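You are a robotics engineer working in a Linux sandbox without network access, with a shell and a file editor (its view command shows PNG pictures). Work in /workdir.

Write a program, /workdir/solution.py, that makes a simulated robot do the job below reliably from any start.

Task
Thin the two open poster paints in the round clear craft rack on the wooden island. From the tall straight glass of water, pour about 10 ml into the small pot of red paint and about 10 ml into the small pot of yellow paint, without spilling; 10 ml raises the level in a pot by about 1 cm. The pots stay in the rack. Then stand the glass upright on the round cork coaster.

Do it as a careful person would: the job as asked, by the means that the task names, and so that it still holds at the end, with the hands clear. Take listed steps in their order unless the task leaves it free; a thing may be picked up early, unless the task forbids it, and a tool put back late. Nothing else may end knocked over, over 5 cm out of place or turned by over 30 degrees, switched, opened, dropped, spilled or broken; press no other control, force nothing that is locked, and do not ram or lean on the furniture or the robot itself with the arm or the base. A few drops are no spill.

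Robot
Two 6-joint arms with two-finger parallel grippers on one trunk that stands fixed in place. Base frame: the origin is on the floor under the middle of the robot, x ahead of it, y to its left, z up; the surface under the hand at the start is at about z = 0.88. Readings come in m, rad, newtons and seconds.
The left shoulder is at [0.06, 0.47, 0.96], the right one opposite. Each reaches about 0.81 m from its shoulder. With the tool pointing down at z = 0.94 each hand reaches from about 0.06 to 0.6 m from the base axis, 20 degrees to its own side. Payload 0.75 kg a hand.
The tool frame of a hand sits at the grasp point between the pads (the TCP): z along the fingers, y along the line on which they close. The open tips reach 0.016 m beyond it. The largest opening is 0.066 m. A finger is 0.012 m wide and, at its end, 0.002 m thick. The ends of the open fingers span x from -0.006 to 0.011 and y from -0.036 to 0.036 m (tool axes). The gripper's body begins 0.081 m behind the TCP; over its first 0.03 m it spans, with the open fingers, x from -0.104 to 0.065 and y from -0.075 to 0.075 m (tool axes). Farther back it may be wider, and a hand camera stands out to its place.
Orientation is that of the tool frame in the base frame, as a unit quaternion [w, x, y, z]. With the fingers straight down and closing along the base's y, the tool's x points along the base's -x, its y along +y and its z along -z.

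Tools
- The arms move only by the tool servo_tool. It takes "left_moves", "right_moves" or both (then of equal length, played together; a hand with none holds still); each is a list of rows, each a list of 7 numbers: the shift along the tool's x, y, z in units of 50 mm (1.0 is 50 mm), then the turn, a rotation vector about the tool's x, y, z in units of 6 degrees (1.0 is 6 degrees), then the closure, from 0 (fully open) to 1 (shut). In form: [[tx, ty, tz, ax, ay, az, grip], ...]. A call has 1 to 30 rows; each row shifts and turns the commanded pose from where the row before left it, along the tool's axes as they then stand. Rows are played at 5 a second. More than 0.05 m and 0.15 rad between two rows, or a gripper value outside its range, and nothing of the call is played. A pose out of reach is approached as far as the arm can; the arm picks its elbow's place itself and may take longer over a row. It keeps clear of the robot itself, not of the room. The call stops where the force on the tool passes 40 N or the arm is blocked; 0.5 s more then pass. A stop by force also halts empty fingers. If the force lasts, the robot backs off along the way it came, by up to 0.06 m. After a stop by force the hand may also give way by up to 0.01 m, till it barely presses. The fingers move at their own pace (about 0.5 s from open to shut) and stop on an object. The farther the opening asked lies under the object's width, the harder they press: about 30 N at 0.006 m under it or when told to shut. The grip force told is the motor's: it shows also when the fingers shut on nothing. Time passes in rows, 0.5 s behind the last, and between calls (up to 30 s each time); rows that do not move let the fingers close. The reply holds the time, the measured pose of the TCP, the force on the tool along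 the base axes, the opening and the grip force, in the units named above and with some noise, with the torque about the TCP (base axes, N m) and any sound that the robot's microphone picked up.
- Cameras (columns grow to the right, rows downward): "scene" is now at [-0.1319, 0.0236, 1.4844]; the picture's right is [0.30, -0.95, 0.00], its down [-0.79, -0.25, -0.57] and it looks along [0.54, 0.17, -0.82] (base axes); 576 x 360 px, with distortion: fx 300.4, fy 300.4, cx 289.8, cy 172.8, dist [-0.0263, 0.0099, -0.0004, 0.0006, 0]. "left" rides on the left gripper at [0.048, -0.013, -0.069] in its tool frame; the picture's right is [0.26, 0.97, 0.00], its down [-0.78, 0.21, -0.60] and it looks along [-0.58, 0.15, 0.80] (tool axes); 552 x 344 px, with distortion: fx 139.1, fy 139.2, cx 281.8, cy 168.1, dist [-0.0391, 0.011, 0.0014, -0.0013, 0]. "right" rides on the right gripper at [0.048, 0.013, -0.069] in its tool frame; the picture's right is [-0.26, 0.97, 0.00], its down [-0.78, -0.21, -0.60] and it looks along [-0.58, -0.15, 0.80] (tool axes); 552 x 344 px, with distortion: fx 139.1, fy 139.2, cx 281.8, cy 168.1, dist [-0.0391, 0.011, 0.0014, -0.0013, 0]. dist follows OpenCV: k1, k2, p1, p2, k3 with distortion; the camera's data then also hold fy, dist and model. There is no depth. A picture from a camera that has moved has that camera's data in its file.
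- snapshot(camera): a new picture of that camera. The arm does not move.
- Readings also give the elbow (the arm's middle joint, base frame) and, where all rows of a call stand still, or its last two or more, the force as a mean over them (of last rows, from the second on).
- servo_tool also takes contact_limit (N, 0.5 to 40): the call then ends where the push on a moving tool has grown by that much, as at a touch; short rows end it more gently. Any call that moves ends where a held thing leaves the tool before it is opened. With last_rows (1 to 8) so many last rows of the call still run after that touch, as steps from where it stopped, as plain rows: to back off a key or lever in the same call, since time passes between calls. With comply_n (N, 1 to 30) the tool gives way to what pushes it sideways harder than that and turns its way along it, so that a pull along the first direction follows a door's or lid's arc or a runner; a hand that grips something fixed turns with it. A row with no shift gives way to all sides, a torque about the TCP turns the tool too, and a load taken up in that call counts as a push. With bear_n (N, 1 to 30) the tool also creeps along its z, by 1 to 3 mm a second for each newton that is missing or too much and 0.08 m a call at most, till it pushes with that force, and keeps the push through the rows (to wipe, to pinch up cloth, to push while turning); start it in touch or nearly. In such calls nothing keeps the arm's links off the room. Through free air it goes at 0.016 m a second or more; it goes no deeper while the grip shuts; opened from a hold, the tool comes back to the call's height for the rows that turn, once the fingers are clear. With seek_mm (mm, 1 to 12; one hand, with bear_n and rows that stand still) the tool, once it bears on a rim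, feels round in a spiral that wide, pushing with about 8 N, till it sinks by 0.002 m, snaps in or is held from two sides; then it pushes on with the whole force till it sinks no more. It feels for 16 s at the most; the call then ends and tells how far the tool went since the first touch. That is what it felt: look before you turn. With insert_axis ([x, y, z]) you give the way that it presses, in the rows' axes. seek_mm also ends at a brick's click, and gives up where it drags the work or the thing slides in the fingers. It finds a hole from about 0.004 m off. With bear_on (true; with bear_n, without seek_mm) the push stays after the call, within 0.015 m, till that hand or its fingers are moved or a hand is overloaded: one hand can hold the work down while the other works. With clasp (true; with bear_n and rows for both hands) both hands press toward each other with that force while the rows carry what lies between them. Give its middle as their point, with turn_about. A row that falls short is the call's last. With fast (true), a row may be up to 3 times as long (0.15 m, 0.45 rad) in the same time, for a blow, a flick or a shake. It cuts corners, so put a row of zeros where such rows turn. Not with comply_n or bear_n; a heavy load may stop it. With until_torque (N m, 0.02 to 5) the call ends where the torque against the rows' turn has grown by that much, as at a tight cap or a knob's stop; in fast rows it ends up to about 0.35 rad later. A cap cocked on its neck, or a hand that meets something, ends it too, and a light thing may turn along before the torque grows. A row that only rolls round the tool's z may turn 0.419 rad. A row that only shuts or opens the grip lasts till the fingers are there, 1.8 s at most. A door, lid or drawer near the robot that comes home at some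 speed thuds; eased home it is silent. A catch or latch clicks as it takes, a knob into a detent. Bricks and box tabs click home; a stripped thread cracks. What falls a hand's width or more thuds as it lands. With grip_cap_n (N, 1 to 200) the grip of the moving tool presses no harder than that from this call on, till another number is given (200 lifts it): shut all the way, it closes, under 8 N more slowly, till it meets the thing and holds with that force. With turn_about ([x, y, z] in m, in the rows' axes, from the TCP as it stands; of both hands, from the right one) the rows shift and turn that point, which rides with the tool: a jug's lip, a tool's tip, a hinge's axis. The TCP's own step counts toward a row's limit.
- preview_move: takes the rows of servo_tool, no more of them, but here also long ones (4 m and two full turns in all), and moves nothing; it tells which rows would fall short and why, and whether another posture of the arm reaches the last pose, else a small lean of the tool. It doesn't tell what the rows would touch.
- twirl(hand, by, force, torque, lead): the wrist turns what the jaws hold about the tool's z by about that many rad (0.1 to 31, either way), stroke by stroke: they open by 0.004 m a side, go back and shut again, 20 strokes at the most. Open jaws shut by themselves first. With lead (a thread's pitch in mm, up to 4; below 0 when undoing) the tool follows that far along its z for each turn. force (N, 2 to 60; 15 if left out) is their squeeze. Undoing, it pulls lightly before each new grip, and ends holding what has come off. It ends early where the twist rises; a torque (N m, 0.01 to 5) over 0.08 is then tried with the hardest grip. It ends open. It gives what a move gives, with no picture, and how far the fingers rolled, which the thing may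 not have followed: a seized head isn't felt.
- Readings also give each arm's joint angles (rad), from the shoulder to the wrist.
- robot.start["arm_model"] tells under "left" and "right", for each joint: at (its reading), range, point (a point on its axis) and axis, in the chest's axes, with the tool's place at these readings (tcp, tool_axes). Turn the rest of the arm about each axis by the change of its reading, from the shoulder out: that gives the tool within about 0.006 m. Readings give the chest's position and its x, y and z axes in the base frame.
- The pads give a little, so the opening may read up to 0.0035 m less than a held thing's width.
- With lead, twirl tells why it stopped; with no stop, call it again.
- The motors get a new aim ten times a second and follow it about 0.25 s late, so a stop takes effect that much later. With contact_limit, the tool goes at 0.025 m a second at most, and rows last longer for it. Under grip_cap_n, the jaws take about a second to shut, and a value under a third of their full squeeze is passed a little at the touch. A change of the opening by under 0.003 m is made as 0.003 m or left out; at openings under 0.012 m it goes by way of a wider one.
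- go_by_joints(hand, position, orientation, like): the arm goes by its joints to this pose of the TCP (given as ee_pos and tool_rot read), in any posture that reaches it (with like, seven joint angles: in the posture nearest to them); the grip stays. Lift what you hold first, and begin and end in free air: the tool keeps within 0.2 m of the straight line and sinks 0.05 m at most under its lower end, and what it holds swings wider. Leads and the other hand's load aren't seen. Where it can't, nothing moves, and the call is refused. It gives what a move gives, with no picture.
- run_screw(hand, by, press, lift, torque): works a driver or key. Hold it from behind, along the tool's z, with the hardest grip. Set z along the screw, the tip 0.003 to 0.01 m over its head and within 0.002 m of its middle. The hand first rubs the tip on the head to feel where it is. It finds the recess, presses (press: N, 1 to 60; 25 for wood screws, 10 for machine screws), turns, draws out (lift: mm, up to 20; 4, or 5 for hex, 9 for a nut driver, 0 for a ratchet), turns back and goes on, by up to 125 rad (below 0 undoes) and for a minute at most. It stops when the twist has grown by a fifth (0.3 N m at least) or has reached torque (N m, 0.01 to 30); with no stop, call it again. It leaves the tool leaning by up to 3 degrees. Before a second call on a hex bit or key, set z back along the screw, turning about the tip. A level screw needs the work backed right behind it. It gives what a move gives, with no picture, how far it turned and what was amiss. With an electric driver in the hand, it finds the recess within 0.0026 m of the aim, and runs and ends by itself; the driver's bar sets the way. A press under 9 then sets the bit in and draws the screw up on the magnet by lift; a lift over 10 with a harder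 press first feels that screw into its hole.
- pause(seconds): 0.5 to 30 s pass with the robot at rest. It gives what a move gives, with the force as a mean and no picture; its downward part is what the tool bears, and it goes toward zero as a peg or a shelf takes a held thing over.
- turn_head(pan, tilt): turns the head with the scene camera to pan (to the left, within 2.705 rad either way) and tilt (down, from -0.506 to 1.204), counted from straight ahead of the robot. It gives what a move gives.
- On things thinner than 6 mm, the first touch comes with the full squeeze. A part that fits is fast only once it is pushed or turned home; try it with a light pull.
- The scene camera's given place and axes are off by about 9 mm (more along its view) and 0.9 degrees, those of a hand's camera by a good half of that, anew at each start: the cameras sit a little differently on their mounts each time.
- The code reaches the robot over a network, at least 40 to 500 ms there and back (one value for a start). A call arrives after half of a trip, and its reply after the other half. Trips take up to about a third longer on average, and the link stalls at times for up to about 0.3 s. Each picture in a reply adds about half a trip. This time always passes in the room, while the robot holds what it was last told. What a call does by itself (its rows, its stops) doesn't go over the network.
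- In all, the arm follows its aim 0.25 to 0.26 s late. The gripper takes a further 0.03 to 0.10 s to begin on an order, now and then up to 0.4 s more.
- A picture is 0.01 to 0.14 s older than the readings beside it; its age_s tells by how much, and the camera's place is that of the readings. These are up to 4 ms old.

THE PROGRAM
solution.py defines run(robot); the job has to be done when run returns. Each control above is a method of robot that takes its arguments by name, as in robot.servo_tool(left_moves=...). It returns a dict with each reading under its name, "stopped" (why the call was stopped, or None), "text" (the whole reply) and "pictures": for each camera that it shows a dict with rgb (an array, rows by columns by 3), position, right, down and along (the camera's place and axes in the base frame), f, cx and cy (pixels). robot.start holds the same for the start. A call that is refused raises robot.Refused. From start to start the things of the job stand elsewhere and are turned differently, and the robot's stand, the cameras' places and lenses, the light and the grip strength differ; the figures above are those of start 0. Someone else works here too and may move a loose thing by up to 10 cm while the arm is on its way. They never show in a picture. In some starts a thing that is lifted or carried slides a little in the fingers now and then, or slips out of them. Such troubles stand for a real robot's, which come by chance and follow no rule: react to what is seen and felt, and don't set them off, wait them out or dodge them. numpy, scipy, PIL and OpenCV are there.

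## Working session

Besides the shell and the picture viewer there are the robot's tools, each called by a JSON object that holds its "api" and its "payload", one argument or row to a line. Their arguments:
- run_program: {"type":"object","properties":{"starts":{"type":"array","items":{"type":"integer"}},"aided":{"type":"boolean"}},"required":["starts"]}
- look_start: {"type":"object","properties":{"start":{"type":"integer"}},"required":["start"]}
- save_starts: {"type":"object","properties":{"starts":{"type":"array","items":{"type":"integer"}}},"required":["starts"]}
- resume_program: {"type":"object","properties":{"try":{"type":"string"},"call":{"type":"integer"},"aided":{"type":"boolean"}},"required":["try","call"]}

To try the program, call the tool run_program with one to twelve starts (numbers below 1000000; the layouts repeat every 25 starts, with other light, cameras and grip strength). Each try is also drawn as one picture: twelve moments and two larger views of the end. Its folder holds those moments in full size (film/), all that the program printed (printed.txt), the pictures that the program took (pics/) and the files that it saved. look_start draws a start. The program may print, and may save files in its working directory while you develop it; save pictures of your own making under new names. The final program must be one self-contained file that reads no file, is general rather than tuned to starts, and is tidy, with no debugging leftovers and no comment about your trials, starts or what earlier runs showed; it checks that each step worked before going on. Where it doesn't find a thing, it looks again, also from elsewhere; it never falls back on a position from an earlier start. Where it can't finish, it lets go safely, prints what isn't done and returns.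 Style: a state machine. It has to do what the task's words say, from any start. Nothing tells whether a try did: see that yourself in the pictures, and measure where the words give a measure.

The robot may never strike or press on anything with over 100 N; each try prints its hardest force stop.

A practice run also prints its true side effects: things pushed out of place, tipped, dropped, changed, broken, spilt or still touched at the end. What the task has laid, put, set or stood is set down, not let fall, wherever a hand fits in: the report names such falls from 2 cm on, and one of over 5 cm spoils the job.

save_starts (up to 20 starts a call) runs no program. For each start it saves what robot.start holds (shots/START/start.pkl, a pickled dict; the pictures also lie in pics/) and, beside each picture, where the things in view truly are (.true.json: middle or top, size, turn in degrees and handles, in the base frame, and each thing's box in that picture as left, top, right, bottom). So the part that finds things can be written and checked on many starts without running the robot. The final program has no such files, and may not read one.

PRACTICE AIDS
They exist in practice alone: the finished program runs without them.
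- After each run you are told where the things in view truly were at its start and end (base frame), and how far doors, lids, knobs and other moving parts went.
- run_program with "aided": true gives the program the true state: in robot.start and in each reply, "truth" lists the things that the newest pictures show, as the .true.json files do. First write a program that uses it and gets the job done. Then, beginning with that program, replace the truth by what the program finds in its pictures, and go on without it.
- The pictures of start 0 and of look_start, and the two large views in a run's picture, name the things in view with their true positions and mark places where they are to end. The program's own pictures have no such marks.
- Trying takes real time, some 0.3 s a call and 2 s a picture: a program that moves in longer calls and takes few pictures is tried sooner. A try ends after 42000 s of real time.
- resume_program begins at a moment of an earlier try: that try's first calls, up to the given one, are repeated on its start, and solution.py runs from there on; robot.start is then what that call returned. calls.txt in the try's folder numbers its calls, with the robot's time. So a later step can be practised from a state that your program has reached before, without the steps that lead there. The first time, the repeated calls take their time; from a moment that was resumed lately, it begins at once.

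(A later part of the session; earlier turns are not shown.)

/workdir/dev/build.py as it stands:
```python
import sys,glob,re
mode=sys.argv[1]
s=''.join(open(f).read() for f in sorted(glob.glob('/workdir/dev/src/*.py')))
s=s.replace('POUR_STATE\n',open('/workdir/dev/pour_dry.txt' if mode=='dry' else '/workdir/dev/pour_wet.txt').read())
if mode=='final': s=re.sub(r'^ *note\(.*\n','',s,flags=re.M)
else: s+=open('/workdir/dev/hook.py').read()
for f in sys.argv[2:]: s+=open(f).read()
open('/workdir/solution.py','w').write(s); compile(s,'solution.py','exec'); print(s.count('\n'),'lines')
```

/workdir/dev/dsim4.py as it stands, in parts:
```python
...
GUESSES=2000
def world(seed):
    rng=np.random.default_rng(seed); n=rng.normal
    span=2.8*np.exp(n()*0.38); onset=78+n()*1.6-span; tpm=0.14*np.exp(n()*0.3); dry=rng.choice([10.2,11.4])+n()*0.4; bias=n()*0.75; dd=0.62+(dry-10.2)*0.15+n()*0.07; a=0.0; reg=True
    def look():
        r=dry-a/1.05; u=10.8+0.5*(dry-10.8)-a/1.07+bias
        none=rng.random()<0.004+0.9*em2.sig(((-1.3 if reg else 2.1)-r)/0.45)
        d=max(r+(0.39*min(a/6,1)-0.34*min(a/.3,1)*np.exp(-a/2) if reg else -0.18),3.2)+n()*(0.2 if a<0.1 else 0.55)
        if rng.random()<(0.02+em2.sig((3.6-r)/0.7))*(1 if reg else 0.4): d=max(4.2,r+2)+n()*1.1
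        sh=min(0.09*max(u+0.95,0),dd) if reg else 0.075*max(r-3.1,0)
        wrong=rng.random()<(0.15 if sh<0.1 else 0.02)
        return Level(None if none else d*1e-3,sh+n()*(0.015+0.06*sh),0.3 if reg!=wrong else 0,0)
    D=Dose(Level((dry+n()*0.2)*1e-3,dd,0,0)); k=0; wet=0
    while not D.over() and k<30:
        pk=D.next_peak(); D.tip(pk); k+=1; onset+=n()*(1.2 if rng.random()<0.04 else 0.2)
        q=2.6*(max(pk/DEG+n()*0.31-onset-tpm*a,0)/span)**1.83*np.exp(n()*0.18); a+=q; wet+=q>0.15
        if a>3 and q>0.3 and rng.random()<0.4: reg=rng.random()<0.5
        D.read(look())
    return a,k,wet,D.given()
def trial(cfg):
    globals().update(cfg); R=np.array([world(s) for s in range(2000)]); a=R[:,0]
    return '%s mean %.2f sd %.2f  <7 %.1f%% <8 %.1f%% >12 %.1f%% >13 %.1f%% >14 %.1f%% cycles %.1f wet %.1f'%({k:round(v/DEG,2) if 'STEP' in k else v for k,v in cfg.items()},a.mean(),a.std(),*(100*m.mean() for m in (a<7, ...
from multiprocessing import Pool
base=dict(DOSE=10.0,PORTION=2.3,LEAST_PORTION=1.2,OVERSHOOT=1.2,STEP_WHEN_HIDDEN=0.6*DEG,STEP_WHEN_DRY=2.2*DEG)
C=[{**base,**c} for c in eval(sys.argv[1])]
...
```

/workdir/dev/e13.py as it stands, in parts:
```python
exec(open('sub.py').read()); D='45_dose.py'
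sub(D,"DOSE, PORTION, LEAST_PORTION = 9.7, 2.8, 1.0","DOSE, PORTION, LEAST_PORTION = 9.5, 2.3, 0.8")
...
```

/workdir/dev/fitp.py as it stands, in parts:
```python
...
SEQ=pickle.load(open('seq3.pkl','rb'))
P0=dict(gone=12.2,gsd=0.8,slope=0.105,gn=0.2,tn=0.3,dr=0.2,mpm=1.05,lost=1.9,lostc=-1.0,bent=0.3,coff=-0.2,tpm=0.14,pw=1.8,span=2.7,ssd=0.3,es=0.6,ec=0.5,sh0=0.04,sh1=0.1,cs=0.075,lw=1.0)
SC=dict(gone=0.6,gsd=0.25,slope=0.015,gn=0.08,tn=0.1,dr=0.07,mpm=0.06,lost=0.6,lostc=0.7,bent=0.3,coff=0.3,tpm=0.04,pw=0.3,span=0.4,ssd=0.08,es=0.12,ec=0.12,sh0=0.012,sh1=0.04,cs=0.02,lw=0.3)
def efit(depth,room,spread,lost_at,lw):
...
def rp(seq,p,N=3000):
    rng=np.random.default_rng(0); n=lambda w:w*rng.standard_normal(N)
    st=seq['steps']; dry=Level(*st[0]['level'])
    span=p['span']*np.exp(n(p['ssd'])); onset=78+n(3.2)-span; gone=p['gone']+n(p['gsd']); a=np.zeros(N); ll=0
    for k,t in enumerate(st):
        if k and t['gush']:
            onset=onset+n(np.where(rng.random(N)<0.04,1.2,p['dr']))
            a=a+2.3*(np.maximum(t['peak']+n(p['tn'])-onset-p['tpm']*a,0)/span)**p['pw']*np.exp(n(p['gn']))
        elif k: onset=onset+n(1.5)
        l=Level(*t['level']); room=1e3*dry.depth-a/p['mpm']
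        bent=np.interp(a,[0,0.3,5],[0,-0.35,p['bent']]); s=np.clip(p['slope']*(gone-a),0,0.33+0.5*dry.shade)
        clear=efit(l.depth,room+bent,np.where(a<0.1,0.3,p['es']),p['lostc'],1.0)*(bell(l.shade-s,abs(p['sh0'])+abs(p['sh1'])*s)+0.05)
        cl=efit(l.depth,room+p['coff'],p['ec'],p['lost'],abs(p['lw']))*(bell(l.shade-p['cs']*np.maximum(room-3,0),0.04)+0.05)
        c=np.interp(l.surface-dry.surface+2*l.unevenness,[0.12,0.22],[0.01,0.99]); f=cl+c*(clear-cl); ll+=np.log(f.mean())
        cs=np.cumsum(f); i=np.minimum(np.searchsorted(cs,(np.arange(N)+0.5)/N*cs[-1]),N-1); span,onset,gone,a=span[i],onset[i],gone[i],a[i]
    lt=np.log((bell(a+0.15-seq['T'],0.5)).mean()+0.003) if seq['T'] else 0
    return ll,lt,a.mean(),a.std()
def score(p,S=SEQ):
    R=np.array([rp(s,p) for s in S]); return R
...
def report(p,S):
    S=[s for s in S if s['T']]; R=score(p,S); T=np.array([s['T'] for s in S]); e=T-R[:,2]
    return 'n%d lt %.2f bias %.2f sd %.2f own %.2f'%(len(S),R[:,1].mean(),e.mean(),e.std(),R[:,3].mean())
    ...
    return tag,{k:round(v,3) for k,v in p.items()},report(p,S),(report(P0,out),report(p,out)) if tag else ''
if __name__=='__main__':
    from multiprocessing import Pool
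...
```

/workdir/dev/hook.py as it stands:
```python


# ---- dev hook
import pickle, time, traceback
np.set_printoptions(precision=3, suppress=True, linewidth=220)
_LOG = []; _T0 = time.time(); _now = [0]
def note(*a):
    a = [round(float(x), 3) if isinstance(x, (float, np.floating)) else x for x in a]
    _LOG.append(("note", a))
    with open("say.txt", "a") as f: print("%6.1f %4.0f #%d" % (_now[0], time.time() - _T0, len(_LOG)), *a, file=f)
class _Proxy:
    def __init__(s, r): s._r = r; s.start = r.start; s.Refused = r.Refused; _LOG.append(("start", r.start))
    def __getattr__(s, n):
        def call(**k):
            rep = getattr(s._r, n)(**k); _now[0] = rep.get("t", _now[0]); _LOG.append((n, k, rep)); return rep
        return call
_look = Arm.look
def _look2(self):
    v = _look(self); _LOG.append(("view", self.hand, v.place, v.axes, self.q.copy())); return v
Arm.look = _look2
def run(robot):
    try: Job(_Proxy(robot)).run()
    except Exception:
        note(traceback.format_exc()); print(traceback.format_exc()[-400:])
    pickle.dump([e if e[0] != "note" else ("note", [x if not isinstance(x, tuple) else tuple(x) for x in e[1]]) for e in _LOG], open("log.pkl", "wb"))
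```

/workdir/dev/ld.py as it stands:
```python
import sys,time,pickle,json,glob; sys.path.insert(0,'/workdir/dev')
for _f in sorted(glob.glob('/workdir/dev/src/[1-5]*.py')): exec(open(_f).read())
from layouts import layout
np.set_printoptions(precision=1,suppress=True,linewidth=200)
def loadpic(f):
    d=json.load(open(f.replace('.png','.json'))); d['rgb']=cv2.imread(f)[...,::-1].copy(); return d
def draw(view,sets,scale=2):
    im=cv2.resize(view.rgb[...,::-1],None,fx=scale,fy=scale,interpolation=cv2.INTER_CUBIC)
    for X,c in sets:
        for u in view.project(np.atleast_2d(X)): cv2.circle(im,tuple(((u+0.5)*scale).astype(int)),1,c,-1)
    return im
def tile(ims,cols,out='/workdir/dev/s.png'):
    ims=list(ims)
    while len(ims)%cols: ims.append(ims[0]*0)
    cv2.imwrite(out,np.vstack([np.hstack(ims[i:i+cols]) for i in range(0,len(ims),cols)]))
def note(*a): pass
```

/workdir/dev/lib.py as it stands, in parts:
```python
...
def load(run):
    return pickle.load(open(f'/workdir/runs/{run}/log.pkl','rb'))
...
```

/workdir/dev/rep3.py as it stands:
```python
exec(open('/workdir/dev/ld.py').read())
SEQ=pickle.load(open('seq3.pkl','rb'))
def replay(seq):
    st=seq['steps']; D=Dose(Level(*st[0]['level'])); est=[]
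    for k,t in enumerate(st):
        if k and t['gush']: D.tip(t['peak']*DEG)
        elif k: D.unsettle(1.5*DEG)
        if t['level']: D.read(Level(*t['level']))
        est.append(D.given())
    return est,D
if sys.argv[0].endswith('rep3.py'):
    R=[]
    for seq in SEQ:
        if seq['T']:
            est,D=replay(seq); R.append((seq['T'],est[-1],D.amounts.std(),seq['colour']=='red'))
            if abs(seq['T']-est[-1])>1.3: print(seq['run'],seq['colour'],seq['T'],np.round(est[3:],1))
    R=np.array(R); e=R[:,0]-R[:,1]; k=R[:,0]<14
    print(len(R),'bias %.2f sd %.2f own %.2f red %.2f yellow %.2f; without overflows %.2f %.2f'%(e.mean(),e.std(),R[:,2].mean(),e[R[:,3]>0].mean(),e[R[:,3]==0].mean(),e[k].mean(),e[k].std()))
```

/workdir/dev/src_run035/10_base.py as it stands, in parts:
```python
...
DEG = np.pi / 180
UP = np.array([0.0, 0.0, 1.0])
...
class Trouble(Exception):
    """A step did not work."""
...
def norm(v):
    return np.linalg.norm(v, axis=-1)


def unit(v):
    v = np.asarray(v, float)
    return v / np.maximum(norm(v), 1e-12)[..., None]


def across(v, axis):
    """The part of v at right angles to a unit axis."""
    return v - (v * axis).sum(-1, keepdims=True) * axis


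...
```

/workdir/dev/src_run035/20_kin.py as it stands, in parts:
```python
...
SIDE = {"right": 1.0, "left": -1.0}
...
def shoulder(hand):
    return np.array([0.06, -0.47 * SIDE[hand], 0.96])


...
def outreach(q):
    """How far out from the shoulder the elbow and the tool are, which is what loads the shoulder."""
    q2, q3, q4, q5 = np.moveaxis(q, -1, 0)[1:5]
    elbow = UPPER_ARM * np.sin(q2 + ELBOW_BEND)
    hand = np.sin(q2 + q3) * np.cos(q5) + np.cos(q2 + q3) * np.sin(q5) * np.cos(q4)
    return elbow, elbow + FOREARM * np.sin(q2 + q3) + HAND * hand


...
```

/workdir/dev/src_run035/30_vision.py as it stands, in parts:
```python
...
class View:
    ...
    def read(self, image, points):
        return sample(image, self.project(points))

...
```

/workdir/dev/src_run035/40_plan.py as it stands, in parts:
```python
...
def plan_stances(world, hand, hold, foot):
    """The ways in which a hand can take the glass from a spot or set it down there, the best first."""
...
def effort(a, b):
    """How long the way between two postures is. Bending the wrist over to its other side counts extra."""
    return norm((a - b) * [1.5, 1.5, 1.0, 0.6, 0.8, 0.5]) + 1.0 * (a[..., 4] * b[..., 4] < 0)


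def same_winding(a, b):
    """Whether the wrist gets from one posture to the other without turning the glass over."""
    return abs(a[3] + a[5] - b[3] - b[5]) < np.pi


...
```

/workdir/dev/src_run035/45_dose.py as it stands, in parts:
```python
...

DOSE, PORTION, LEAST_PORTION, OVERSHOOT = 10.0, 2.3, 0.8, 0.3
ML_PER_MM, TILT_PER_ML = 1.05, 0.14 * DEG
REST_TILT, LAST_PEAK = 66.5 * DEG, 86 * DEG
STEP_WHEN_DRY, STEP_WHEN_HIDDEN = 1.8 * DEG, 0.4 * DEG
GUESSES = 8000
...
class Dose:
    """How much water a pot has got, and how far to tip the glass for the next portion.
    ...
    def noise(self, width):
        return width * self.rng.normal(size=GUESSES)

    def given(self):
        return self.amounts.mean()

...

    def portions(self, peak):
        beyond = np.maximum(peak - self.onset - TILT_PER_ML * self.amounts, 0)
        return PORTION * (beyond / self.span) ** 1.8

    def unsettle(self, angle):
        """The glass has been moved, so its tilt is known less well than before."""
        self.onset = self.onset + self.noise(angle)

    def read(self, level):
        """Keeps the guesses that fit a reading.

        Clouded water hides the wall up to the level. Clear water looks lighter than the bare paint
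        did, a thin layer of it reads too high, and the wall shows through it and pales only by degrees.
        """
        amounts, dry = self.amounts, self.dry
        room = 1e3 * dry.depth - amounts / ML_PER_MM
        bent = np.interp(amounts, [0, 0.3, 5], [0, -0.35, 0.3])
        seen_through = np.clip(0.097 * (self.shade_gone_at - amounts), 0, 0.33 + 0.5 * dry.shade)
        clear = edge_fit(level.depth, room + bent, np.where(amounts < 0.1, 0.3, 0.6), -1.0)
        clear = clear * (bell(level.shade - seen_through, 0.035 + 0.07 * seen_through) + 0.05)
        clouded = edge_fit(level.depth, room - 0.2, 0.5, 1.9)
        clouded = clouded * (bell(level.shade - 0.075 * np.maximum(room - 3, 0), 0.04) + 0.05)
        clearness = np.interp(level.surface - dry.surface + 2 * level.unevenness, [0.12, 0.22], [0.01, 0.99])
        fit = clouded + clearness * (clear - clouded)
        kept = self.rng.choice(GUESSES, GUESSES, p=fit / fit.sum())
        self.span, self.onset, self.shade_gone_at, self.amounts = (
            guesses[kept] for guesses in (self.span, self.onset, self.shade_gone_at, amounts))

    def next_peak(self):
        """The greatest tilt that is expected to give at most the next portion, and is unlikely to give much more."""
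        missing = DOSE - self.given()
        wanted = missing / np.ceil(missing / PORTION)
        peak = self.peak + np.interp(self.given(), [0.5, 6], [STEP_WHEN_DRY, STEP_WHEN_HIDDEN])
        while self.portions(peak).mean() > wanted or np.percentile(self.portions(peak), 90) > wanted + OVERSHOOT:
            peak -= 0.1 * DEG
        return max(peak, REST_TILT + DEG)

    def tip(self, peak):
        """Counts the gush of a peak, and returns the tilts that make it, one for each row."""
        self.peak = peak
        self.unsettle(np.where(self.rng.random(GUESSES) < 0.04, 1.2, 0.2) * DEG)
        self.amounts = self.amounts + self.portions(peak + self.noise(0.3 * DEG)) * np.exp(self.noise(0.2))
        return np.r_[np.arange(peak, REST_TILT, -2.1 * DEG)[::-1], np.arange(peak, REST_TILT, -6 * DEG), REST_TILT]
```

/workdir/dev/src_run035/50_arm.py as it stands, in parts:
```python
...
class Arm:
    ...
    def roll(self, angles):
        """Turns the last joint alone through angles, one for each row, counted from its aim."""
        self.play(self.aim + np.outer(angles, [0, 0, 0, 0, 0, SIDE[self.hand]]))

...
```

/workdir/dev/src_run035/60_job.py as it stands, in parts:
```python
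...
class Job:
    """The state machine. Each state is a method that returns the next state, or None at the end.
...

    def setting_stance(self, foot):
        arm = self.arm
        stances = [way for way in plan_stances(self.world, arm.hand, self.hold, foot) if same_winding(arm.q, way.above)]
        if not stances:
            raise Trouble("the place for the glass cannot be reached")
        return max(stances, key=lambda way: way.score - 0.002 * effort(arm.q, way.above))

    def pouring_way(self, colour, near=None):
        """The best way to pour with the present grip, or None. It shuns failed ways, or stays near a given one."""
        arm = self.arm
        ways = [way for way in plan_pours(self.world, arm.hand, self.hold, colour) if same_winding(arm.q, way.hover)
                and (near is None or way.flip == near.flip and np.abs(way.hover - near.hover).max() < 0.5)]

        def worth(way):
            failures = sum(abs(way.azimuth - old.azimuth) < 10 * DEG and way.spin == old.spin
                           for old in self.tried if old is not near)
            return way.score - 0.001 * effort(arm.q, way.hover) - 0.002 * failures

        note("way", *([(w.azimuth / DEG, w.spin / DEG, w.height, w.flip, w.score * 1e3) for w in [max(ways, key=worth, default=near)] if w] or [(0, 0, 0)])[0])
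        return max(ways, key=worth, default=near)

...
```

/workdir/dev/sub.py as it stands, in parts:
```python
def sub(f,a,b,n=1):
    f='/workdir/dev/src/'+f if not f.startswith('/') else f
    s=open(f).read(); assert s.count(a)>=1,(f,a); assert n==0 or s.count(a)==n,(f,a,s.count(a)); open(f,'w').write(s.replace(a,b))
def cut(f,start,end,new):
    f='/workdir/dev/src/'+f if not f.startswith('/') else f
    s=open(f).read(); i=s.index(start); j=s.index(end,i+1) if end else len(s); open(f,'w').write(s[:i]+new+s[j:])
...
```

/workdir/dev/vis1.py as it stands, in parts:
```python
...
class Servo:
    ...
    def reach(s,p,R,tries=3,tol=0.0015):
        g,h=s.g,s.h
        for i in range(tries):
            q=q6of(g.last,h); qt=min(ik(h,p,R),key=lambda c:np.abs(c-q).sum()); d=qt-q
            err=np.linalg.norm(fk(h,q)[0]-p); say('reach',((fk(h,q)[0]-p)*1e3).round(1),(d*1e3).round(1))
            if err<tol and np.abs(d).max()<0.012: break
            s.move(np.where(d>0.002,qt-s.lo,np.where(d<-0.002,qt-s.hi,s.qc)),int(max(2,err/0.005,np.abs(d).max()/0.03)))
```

```bash
cd /workdir/dev; grep -n "MOST_OUTREACH =\|outreach(q)\[1\] <" src_ctx*/20_kin.py; cat nopour.py; cat > far.py <<'E'
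exec(open('/workdir/dev/ld.py').read())
np.set_printoptions(precision=3)
for f in sorted(glob.glob('/workdir/runs/0[012]*/log.pkl')):
    try: L=pickle.load(open(f,'rb'))
    except Exception: continue
    rows=[]
    for e in L:
        if e[0]=='servo_tool':
            for h in SIDE:
                if h+'_moves' in e[1]:
                    q=np.delete(np.array(e[2][h+'_joint angles']),2); o=outreach(q)[1]
                    if o>0.68 and 0.05<e[2][h+'_finger_gap']<0.063: rows.append((round(float(o),3),h[0],round(e[2][h+'_ee_pos'][2],3),e[2][h+'_ft_force'],(e[2]['stopped'] or '')[:60],'reach' in e[2]['text']))
    if rows: print(f.split('/')[-2],len(rows),max(rows),[r for r in rows if r[4] or r[5]][:2],flush=True)
E
timeout 400 python far.py
```

```text
src_ctx10/20_kin.py:8:MOST_OUTREACH = 0.685
src_ctx10/20_kin.py:56:    return inside & (np.abs(q[..., 4]) > 0.28) & (spare > SPARE_REACH) & (outreach(q)[1] < MOST_OUTREACH)
src_ctx11/20_kin.py:8:MOST_OUTREACH = 0.685
src_ctx11/20_kin.py:56:    return inside & (np.abs(q[..., 4]) > 0.28) & (spare > SPARE_REACH) & (outreach(q)[1] < MOST_OUTREACH)
src_ctx12/20_kin.py:8:MOST_OUTREACH = 0.685
src_ctx12/20_kin.py:56:    return inside & (np.abs(q[..., 4]) > 0.28) & (spare > SPARE_REACH) & (outreach(q)[1] < MOST_OUTREACH)
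src_ctx13/20_kin.py:8:MOST_OUTREACH = 0.685
src_ctx13/20_kin.py:56:    return inside & (np.abs(q[..., 4]) > 0.28) & (spare > SPARE_REACH) & (outreach(q)[1] < MOST_OUTREACH)
src_ctx7/20_kin.py:8:MOST_OUTREACH = 0.685
src_ctx7/20_kin.py:56:    return inside & (np.abs(q[..., 4]) > 0.28) & (spare > SPARE_REACH) & (outreach(q)[1] < MOST_OUTREACH)
src_ctx8/20_kin.py:8:MOST_OUTREACH = 0.685
src_ctx8/20_kin.py:56:    return inside & (np.abs(q[..., 4]) > 0.28) & (spare > SPARE_REACH) & (outreach(q)[1] < MOST_OUTREACH)
src_ctx9/20_kin.py:8:MOST_OUTREACH = 0.685
src_ctx9/20_kin.py:56:    return inside & (np.abs(q[..., 4]) > 0.28) & (spare > SPARE_REACH) & (outreach(q)[1] < MOST_OUTREACH)

_init = Job.__init__
def _init2(self, robot):
    _init(self, robot); self.to_thin = []
Job.__init__ = _init2
015_start9 14 (0.697, 'r', 1.044, [-1.5, -21.0, -7.5], 'stopped in row 5 (right hand): the force on the tool passed ', False) [(0.692, 'r', 1.068, [-4.1, -26.8, -9.8], 'stopped in row 10 (right hand): the force on the tool passed', False), (0.697, 'r', 1.044, [-1.5, -21.0, -7.5], 'stopped in row 5 (right hand): the force on the tool passed ', False)]
017_start3 11 (0.709, 'r', 0.995, [1.5, 5.6, -16.1], '', False) [(0.708, 'r', 0.993, [-5.6, -14.7, -3.1], 'stopped in row 3 (right hand): the force on the tool passed ', False)]
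019_start1 14 (0.686, 'l', 0.992, [1.7, -2.3, 7.9], '', False) []
022_start1 11 (0.687, 'l', 1.029, [-0.3, -3.7, 1.5], '', False) []
024_start114 6 (0.683, 'l', 1.099, [-7.4, 24.1, -5.8], '', False) []
024_start116 9 (0.692, 'r', 1.056, [-25.8, -1.6, -2.4], '', False) []
025_start116 10 (0.689, 'r', 1.025, [3.3, 2.1, 2.2], '', False) []
027_start139 13 (0.684, 'l', 1.029, [0.9, -1.2, 2.2], '', False) []
028_start141 6 (0.681, 'r', 1.002, [4.2, 1.2, 2.1], '', False) []
```

```bash
cd /workdir/dev; python - <<'E'
s=open('fitp.py').read()
s=s.replace("s=np.clip(p['slope']*(gone-a),0,0.33+0.5*dry.shade)","s=np.clip(p['slope']*(max(dry.shade,0.3)/0.68)**p['gam']*(gone-a),0,p['cap']+p['cap1']*(dry.shade-0.68))")
s=s.replace("P0=dict(gone=12.2,gsd=0.8,slope=0.105,","P0=dict(gam=0.0,cap=0.67,cap1=0.5,gone=11.9,gsd=0.7,slope=0.097,").replace("sh0=0.04,sh1=0.1,cs=0.075","sh0=0.035,sh1=0.07,cs=0.075").replace("SC=dict(","SC=dict(gam=0.5,cap=0.04,cap1=0.3,")
s=s[:s.index("if __name__")]+'''for gam in (0,0.5,0.75,1.0,1.25):
    for cap1 in (0.5,0.8):
        p={**P0,'gam':gam,'cap1':cap1}; print(gam,cap1,'readings %.1f'%score(p)[:,0].sum(),report(p,SEQ))
'''
open('fitg.py','w').write(s)
E
OMP_NUM_THREADS=1 python fitg.py
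```

```text
0 0.5 readings 199.3 n41 lt -1.44 bias 0.30 sd 1.17 own 0.99
0 0.8 readings 254.6 n41 lt -1.47 bias 0.32 sd 1.22 own 1.02
0.5 0.5 readings 210.7 n41 lt -1.43 bias 0.33 sd 1.16 own 0.97
0.5 0.8 readings 263.0 n41 lt -1.45 bias 0.33 sd 1.18 own 0.97
0.75 0.5 readings 215.6 n41 lt -1.45 bias 0.35 sd 1.17 own 0.98
0.75 0.8 readings 264.9 n41 lt -1.42 bias 0.36 sd 1.16 own 0.96
1.0 0.5 readings 219.6 n41 lt -1.44 bias 0.35 sd 1.17 own 0.98
1.0 0.8 readings 266.5 n41 lt -1.45 bias 0.39 sd 1.18 own 0.96
1.25 0.5 readings 219.2 n41 lt -1.44 bias 0.39 sd 1.14 own 0.98
1.25 0.8 readings 266.3 n41 lt -1.45 bias 0.37 sd 1.15 own 0.97
```

```bash
cd /workdir/dev; python - <<'E'
exec(open('sub.py').read())
D='45_dose.py'
sub(D,'np.clip(0.097 * (self.shade_gone_at - amounts), 0, 0.33 + 0.5 * dry.shade)','(0.07 + 0.9 * dry.shade) * np.clip((self.shade_gone_at - amounts) / 7, 0, 1)')
cut(J,'    def setting_stance(self, foot):','    def pouring_way','''    def setting_stance(self, foot):
        """The stance for setting the glass on a spot. For one at the end of the easy reach it is planned a little short."""
        arm = self.arm
        for short in (0.0, 0.012, 0.024, 0.036, 0.05):
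            spot = foot + short * unit(across(shoulder(arm.hand) - foot, UP))
            stances = [way for way in plan_stances(self.world, arm.hand, self.hold, spot)
                       if same_winding(arm.q, way.above)]
            if stances:
                return max(stances, key=lambda way: way.score - 0.002 * effort(arm.q, way.above))
        raise Trouble("the place for the glass cannot be reached")

''')
sub(J,'The stance for setting the glass on a spot. For one at the end of the easy reach it is planned a little short.','The stance for setting the glass on a spot, planned a little short if that lies beyond the easy reach.')
s=open('dsim4.py').read()
s=s.replace("dd=0.62+(dry-10.2)*0.15+n()*0.07","dd=np.clip(0.64+(dry-10.2)*0.1+n()*0.1,0.45,1.0)").replace("sh=min(0.09*max(u+0.95,0),dd)","sh=min(0.09*dd/0.68*max(u+0.95,0),dd)").replace("wet+=q>0.15","wet+=q>0.1")
s=s.replace("return '%s mean","from scipy.stats import norm as N; W=(R[:,2]+np.roll(R[:,2],1)); pf=N.cdf(np.log(np.maximum(W,1)/17.3)/0.22).mean(); pd=2*((a<7)|(a>13)).mean()\n    return 'flag %.1f dose %.1f sum %.1f '%(100*pf,100*pd,100*(pf+pd))+'%s mean").replace("{k:round(v/DEG,2) if 'STEP' in k else v for k,v in cfg.items()}","[round(v/DEG,2) if 'STEP' in k else v for k,v in cfg.items()]").replace("range(2000)","range(1500)")
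open('dsim4.py','w').write(s)
E
python rep3.py | tail -1; OMP_NUM_THREADS=1 timeout 560 python dsim4.py "[dict(PORTION=p,LEAST_PORTION=l,OVERSHOOT=o,STEP_WHEN_HIDDEN=h*DEG,STEP_WHEN_DRY=d*DEG) for p,l,o,h,d in [(2.3,.8,.3,.4,1.8),(2.3,1.0,.6,.5,1.8),(2.3,1.3,1.2,.8,1.8),(3.0,1.3,.6,.8,1.8),(3.0,1.3,1.2,.8,1.8),(3.0,1.5,1.2,1.1,1.8),(3.5,1.5,.8,.8,1.8),(2.6,1.5,1.5,1.0,2.0)]]"
```

```text
41 bias 0.34 sd 1.16 own 0.94 red 0.19 yellow 0.53; without overflows 0.22 1.05
flag 17.1 dose 5.7 sum 22.9 [10.0, 2.3, 0.8, 0.3, 0.4, 1.8] mean 9.95 sd 1.52  <7 0.7% <8 6.1% >12 5.4% >13 2.2% >14 1.1% cycles 9.2 wet 6.7
flag 8.7 dose 6.5 sum 15.2 [10.0, 2.3, 1.0, 0.6, 0.5, 1.8] mean 9.90 sd 1.39  <7 1.2% <8 6.1% >12 5.9% >13 2.1% >14 0.9% cycles 8.3 wet 6.0
flag 4.8 dose 7.9 sum 12.6 [10.0, 2.3, 1.3, 1.2, 0.8, 1.8] mean 9.78 sd 1.44  <7 1.4% <8 7.1% >12 5.9% >13 2.5% >14 1.1% cycles 7.8 wet 5.5
flag 3.4 dose 7.5 sum 10.8 [10.0, 3.0, 1.3, 0.6, 0.8, 1.8] mean 9.82 sd 1.38  <7 1.3% <8 6.9% >12 6.0% >13 2.5% >14 1.0% cycles 7.6 wet 5.3
flag 2.1 dose 9.9 sum 11.9 [10.0, 3.0, 1.3, 1.2, 0.8, 1.8] mean 9.89 sd 1.49  <7 2.2% <8 7.7% >12 7.5% >13 2.7% >14 1.4% cycles 7.3 wet 5.0
flag 1.8 dose 10.4 sum 12.2 [10.0, 3.0, 1.5, 1.2, 1.1, 1.8] mean 9.79 sd 1.51  <7 2.4% <8 9.2% >12 7.3% >13 2.8% >14 1.6% cycles 7.2 wet 4.9
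flag 1.5 dose 9.2 sum 10.7 [10.0, 3.5, 1.5, 0.8, 0.8, 1.8] mean 9.72 sd 1.53  <7 2.1% <8 9.1% >12 6.7% >13 2.5% >14 1.2% cycles 7.1 wet 4.8
flag 2.4 dose 9.5 sum 11.8 [10.0, 2.6, 1.5, 1.5, 1.0, 2.0] mean 9.79 sd 1.63  <7 1.8% <8 9.6% >12 7.2% >13 2.9% >14 1.5% cycles 7.0 wet 5.0
```

```bash
cd /workdir/dev; python - <<'E'
s=open('dsim4.py').read()
s=s.replace("def world(seed):",'''def _portions(self,peak): return 2.3*(np.maximum(peak-self.onset-TILT_PER_ML*self.amounts,0)/self.span)**1.8
def _next(self):
    peak=self.peak+np.interp(self.given(),[0.5,6],[STEP_WHEN_DRY,STEP_WHEN_HIDDEN]); wanted=min(DOSE-self.given(),PORTION)
    j=self.noise(0.38*DEG); m=np.exp(self.noise(0.2))
    while True:
        q=self.portions(peak+j)*m
        if q.mean()<=wanted and (np.percentile(self.amounts+q,PCT)<=DOSE+OVERSHOOT or q.mean()<LEAST_PORTION): break
        peak-=0.1*DEG
    return max(peak,REST_TILT+DEG)
Dose.portions=_portions; Dose.next_peak=_next
def world(seed):''').replace("base=dict(DOSE=10.0,","base=dict(PCT=95,DOSE=10.0,").replace("range(1500)","range(1400)")
open('dsim5.py','w').write(s)
E
OMP_NUM_THREADS=1 timeout 575 python dsim5.py "[dict(PCT=c,PORTION=p,LEAST_PORTION=l,OVERSHOOT=o,STEP_WHEN_HIDDEN=h*DEG,STEP_WHEN_DRY=d*DEG) for c,p,l,o,h,d in [(95,3.5,1.3,1.5,.8,1.8),(95,3.5,1.3,.5,.8,1.8),(95,4.5,1.3,1.0,.8,1.8),(95,4.5,1.3,0,.8,1.8),(95,4.5,1.5,1.0,1.0,2.2),(95,3.0,1.3,1.0,.6,1.8),(98,4.5,1.3,1.5,.8,2.0),(98,4.0,1.1,2.0,.8,2.0)]]"
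```

```text
flag 0.4 dose 10.3 sum 10.7 [95, 10.0, 3.5, 1.3, 1.5, 0.8, 1.8] mean 9.74 sd 1.60  <7 1.6% <8 8.4% >12 6.9% >13 3.5% >14 2.0% cycles 6.5 wet 4.2
flag 1.0 dose 9.3 sum 10.3 [95, 10.0, 3.5, 1.3, 0.5, 0.8, 1.8] mean 9.66 sd 1.66  <7 1.9% <8 8.6% >12 5.6% >13 2.7% >14 1.3% cycles 6.9 wet 4.5
flag 0.5 dose 9.9 sum 10.4 [95, 10.0, 4.5, 1.3, 1.0, 0.8, 1.8] mean 9.73 sd 1.56  <7 1.5% <8 8.6% >12 6.6% >13 3.4% >14 1.9% cycles 6.5 wet 4.2
flag 1.4 dose 7.9 sum 9.2 [95, 10.0, 4.5, 1.3, 0, 0.8, 1.8] mean 9.64 sd 1.54  <7 1.5% <8 9.1% >12 5.7% >13 2.4% >14 1.6% cycles 7.0 wet 4.7
flag 0.2 dose 12.4 sum 12.6 [95, 10.0, 4.5, 1.5, 1.0, 1.0, 2.2] mean 9.80 sd 2.33  <7 1.3% <8 10.2% >12 9.3% >13 4.9% >14 2.9% cycles 5.6 wet 3.8
flag 0.9 dose 7.9 sum 8.8 [95, 10.0, 3.0, 1.3, 1.0, 0.6, 1.8] mean 9.62 sd 1.45  <7 1.5% <8 8.3% >12 6.1% >13 2.4% >14 1.2% cycles 6.9 wet 4.6
flag 0.6 dose 8.7 sum 9.3 [98, 10.0, 4.5, 1.3, 1.5, 0.8, 2.0] mean 9.73 sd 1.69  <7 1.5% <8 8.1% >12 6.0% >13 2.9% >14 1.9% cycles 6.3 wet 4.3
flag 0.6 dose 9.3 sum 9.9 [98, 10.0, 4.0, 1.1, 2.0, 0.8, 2.0] mean 9.93 sd 1.74  <7 1.1% <8 6.1% >12 8.6% >13 3.5% >14 2.1% cycles 6.3 wet 4.2
```

```bash
cd /workdir/dev; python - <<'E'
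exec(open('sub.py').read())
D='45_dose.py'
sub(D,'DOSE, PORTION, LEAST_PORTION, OVERSHOOT = 10.0, 2.3, 0.8, 0.3','DOSE, MOST_DOSE, LEAST_PORTION, MOST_PORTION = 10.0, 11.0, 1.2, 3.0')
sub(D,'1.8 * DEG, 0.4 * DEG','1.8 * DEG, 0.6 * DEG')
cut(D,'    def portions(self, peak):','    def unsettle','''    def portions(self, peak):
        """What a peak gives, by each of the guesses and with the scatter from one gush to the next."""
        beyond = np.maximum(peak + self.noise(0.3 * DEG) - self.onset - TILT_PER_ML * self.amounts, 0)
        return 2.3 * (beyond / self.span) ** 1.8 * np.exp(self.noise(0.2))

''')
cut(D,'    def next_peak(self):','    def tip(','''    def next_peak(self):
        """The greatest tilt that is unlikely to overfill the pot. Each gush loses a few drops, so none is made tiny."""
        wanted = min(DOSE - self.given(), MOST_PORTION)
        highest = self.peak + np.interp(self.given(), [0.5, 6], [STEP_WHEN_DRY, STEP_WHEN_HIDDEN])
        for peak in np.arange(highest, REST_TILT + DEG, -0.1 * DEG):
            portions = self.portions(peak)
            safe = np.percentile(self.amounts + portions, 95) < MOST_DOSE
            if portions.mean() < (wanted if safe else LEAST_PORTION):
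                break
        return peak

''')
sub(D,'self.portions(peak + self.noise(0.3 * DEG)) * np.exp(self.noise(0.2))','self.portions(peak)')
s=open('dsim4.py').read(); import re
s=re.sub(r'base=dict\(.*\)','base={}',s).replace('range(1500)','range(1400)'); open('dsim6.py','w').write(s)
E
python rep3.py | tail -1; OMP_NUM_THREADS=1 timeout 560 python dsim6.py "[dict(MOST_PORTION=p,LEAST_PORTION=l,MOST_DOSE=o,STEP_WHEN_HIDDEN=h*DEG,STEP_WHEN_DRY=d*DEG) for p,l,o,h,d in [(3.0,1.2,11,.6,1.8),(3.0,1.0,11,.6,1.8),(3.0,1.0,11.5,.5,1.8),(3.5,1.1,11,.5,1.6),(3.5,1.0,11,.4,1.8),(2.6,1.1,11.5,.6,1.8)]]"
```

```text
41 bias 0.34 sd 1.16 own 0.94 red 0.19 yellow 0.53; without overflows 0.22 1.05
flag 1.0 dose 6.9 sum 7.9 [3.0, 1.2, 11, 0.6, 1.8] mean 9.69 sd 1.44  <7 1.0% <8 7.4% >12 6.5% >13 2.4% >14 1.1% cycles 6.9 wet 4.6
flag 1.7 dose 7.1 sum 8.8 [3.0, 1.0, 11, 0.6, 1.8] mean 9.86 sd 1.66  <7 0.9% <8 6.3% >12 7.1% >13 2.7% >14 1.4% cycles 7.2 wet 4.8
flag 1.1 dose 9.1 sum 10.2 [3.0, 1.0, 11.5, 0.5, 1.8] mean 9.90 sd 1.50  <7 0.9% <8 6.1% >12 7.6% >13 3.6% >14 1.6% cycles 6.9 wet 4.6
flag 1.3 dose 10.6 sum 11.9 [3.5, 1.1, 11, 0.5, 1.6] mean 9.84 sd 1.60  <7 1.7% <8 7.3% >12 7.4% >13 3.6% >14 2.0% cycles 7.3 wet 4.6
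flag 1.3 dose 9.6 sum 10.9 [3.5, 1.0, 11, 0.4, 1.8] mean 9.89 sd 1.67  <7 1.4% <8 6.0% >12 6.8% >13 3.4% >14 1.7% cycles 7.0 wet 4.6
flag 1.4 dose 9.7 sum 11.1 [2.6, 1.1, 11.5, 0.6, 1.8] mean 9.86 sd 1.71  <7 1.1% <8 7.3% >12 7.0% >13 3.8% >14 1.9% cycles 7.1 wet 4.8
```

```bash
cd /workdir/dev; cat > farx.py <<'E'

_ss = Job.setting_stance
def _ss2(self, foot):
    s = _ss(self, foot); print("stance: foot %.3f from the shoulder, %d ways at the spot" % (norm((foot - shoulder(self.arm.hand))[:2]), len(plan_stances(self.world, self.arm.hand, self.hold, foot)))); return s
Job.setting_stance = _ss2
E
python build.py wet nopour.py farx.py
```

```text
1805 lines
```

{"api": "run_program", "payload": {
  "starts": [216,116,141,16],
  "aided": true
}}

```text
start 216: the program ran to its end; ended at 105 s after 56 calls; force stops 0; side effects: none; picture: runs/036_start216/film.png
truly, at the start (base frame, m): tall glass middle [0.36, -0.232, 0.955], turned -8.0 degrees; poster paint pot middle [0.432, 0.108, 0.92], turned -90.0 degrees; poster paint pot middle [0.447, -0.03, 0.92], turned -90.0 degrees; coaster middle [0.714, -0.278, 0.883], turned -136.0 degrees; art brush middle [0.519, -0.067, 0.967], turned -90.0 degrees; paint pot lid middle [0.423, 0.013, 0.951], turned -90.0 degrees; wooden craft stick middle [0.497, -0.023, 0.983], turned -90.0 degrees; wooden craft stick middle [0.508, -0.024, 0.983], turned -90.0 degrees; paint pot lid middle [0.35, 0.31, 0.886], turned -90.0 degrees; wooden craft stick middle [0.519, -0.025, 0.984], turned -90.0 degrees; wooden craft stick middle [0.53, -0.025, 0.984], turned -90.0 degrees; poster paint pot middle [0.423, 0.013, 0.92], turned -90.0 degrees; paint pot lid middle [0.464, 0.03, 0.951], turned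 -90.0 degrees; paint pot lid middle [0.416, 0.06, 0.951], turned -90.0 degrees; paint pot lid middle [0.35, 0.25, 0.886], turned -90.0 degrees; poster paint pot middle [0.464, 0.03, 0.92], turned -90.0 degrees
truly, at the end (base frame, m): tall glass middle [0.712, -0.276, 0.961], turned -80.0 degrees; poster paint pot middle [0.432, 0.108, 0.92], turned -90.0 degrees; poster paint pot middle [0.447, -0.03, 0.92], turned -90.0 degrees; coaster middle [0.715, -0.278, 0.883], turned -136.0 degrees; paint pot lid middle [0.35, 0.31, 0.886], turned -90.0 degrees; paint pot lid middle [0.35, 0.25, 0.886], turned -90.0 degrees; glue cap middle [0.518, 0.138, 1.029], turned -90.0 degrees
truly, parts that move: craft turntable turns from 0 (shut) to 360 (open) degrees: -0 at the start, -0 to -0 on the way, -0 at the end
stance: foot 0.664 from the shoulder, 24 ways at the spot
Not done: the red paint has not got its 10 ml; the yellow paint has not got its 10 ml

start 116: the program ran to its end; ended at 100 s after 57 calls; force stops 0; side effects: none; picture: runs/036_start116/film.png
truly, at the start (base frame, m): tall glass middle [0.36, -0.232, 0.955], turned -8.0 degrees; poster paint pot middle [0.432, 0.108, 0.92], turned -90.0 degrees; poster paint pot middle [0.447, -0.03, 0.92], turned -90.0 degrees; coaster middle [0.714, -0.278, 0.883], turned -136.0 degrees; paint pot lid middle [0.35, 0.31, 0.886], turned -90.0 degrees; art brush middle [0.519, -0.067, 0.967], turned -90.0 degrees; paint pot lid middle [0.423, 0.013, 0.951], turned -90.0 degrees; wooden craft stick middle [0.497, -0.023, 0.983], turned -90.0 degrees; wooden craft stick middle [0.508, -0.024, 0.983], turned -90.0 degrees; wooden craft stick middle [0.519, -0.025, 0.984],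 turned -90.0 degrees; wooden craft stick middle [0.53, -0.025, 0.984], turned -90.0 degrees; poster paint pot middle [0.423, 0.013, 0.92], turned -90.0 degrees; paint pot lid middle [0.35, 0.25, 0.886], turned -90.0 degrees; paint pot lid middle [0.464, 0.03, 0.951], turned -90.0 degrees; paint pot lid middle [0.416, 0.06, 0.951], turned -90.0 degrees; poster paint pot middle [0.464, 0.03, 0.92], turned -90.0 degrees
truly, at the end (base frame, m): tall glass middle [0.712, -0.276, 0.961], turned -77.0 degrees; poster paint pot middle [0.432, 0.108, 0.92], turned -90.0 degrees; poster paint pot middle [0.447, -0.03, 0.92], turned -90.0 degrees; coaster middle [0.715, -0.278, 0.883], turned -136.0 degrees; paint pot lid middle [0.35, 0.31, 0.886], turned -90.0 degrees; paint pot lid middle [0.35, 0.25, 0.886], turned -90.0 degrees; glue cap middle [0.518, 0.138, 1.029], turned -90.0 degrees
truly, parts that move: craft turntable turns from 0 (shut) to 360 (open) degrees: -0 at the start, -0 to -0 on the way, -0 at the end
stance: foot 0.662 from the shoulder, 28 ways at the spot
Not done: the red paint has not got its 10 ml; the yellow paint has not got its 10 ml

start 141: the program ran to its end; ended at 94 s after 54 calls; force stops 0; side effects: none; picture: runs/036_start141/film.png
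truly, at the start (base frame, m): tall glass middle [0.36, -0.232, 0.955], turned -8.0 degrees; poster paint pot middle [0.432, 0.108, 0.92], turned -90.0 degrees; poster paint pot middle [0.447, -0.03, 0.92], turned -90.0 degrees; coaster middle [0.714, -0.278, 0.883], turned -136.0 degrees; paint pot lid middle [0.35, 0.31, 0.886], turned -90.0 degrees; art brush middle [0.519, -0.067, 0.967], turned -90.0 degrees; paint pot lid middle [0.423, 0.013, 0.951], turned -90.0 degrees; wooden craft stick middle [0.497, -0.023, 0.983], turned -90.0 degrees; paint pot lid middle [0.35, 0.25, 0.886], turned -90.0 degrees; wooden craft stick middle [0.508, -0.024, 0.983], turned -90.0 degrees; wooden craft stick middle [0.519, -0.025, 0.984], turned -90.0 degrees; wooden craft stick middle [0.53, -0.025, 0.984], turned -90.0 degrees; poster paint pot middle [0.423, 0.013, 0.92], turned -90.0 degrees; paint pot lid middle [0.464, 0.03, 0.951], turned -90.0 degrees; paint pot lid middle [0.416, 0.06, 0.951], turned -90.0 degrees; poster paint pot middle [0.464, 0.03, 0.92], turned -90.0 degrees
truly, at the end (base frame, m): tall glass middle [0.71, -0.276, 0.961], turned -82.0 degrees; poster paint pot middle [0.432, 0.108, 0.92], turned -90.0 degrees; poster paint pot middle [0.447, -0.03, 0.92], turned -90.0 degrees; coaster middle [0.715, -0.278, 0.883], turned -136.0 degrees; paint pot lid middle [0.35, 0.31, 0.886], turned -90.0 degrees; paint pot lid middle [0.35, 0.25, 0.886], turned -90.0 degrees; glue cap middle [0.518, 0.138, 1.029], turned -90.0 degrees
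truly, parts that move: craft turntable turns from 0 (shut) to 360 (open) degrees: -0 at the start, -0 to -0 on the way, -0 at the end
stance: foot 0.663 from the shoulder, 28 ways at the spot
Not done: the red paint has not got its 10 ml; the yellow paint has not got its 10 ml

start 16: the program ran to its end; ended at 88 s after 54 calls; force stops 0; side effects: none; picture: runs/036_start16/film.png
truly, at the start (base frame, m): tall glass middle [0.36, -0.232, 0.955], turned -8.0 degrees; poster paint pot middle [0.432, 0.108, 0.92], turned -90.0 degrees; poster paint pot middle [0.447, -0.03, 0.92], turned -90.0 degrees; coaster middle [0.714, -0.278, 0.883], turned -136.0 degrees; art brush middle [0.519, -0.067, 0.967], turned -90.0 degrees; paint pot lid middle [0.423, 0.013, 0.951], turned -90.0 degrees; paint pot lid middle [0.35, 0.31, 0.886], turned -90.0 degrees; wooden craft stick middle [0.497, -0.023, 0.983], turned -90.0 degrees; wooden craft stick middle [0.508, -0.024, 0.983], turned -90.0 degrees; wooden craft stick middle [0.519, -0.025, 0.984], turned -90.0 degrees; wooden craft stick middle [0.53, -0.025, 0.984], turned -90.0 degrees; poster paint pot middle [0.423, 0.013, 0.92], turned -90.0 degrees; paint pot lid middle [0.465, 0.03, 0.951], turned -90.0 degrees; paint pot lid middle [0.416, 0.06, 0.951], turned -90.0 degrees; paint pot lid middle [0.35, 0.25, 0.886], turned -90.0 degrees; poster paint pot middle [0.465, 0.03, 0.92], turned -90.0 degrees
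truly, at the end (base frame, m): tall glass middle [0.717, -0.281, 0.961], turned -85.0 degrees; poster paint pot middle [0.432, 0.108, 0.92], turned -90.0 degrees; poster paint pot middle [0.447, -0.03, 0.92], turned -90.0 degrees; coaster middle [0.714, -0.278, 0.883], turned -136.0 degrees; paint pot lid middle [0.35, 0.31, 0.886], turned -90.0 degrees; paint pot lid middle [0.35, 0.25, 0.886], turned -90.0 degrees; glue cap middle [0.518, 0.138, 1.029], turned -90.0 degrees
truly, parts that move: craft turntable turns from 0 (shut) to 360 (open) degrees: -0 at the start, -0 to -0 on the way, -0 at the end
stance: foot 0.672 from the shoulder, 22 ways at the spot
Not done: the red paint has not got its 10 ml; the yellow paint has not got its 10 ml
```

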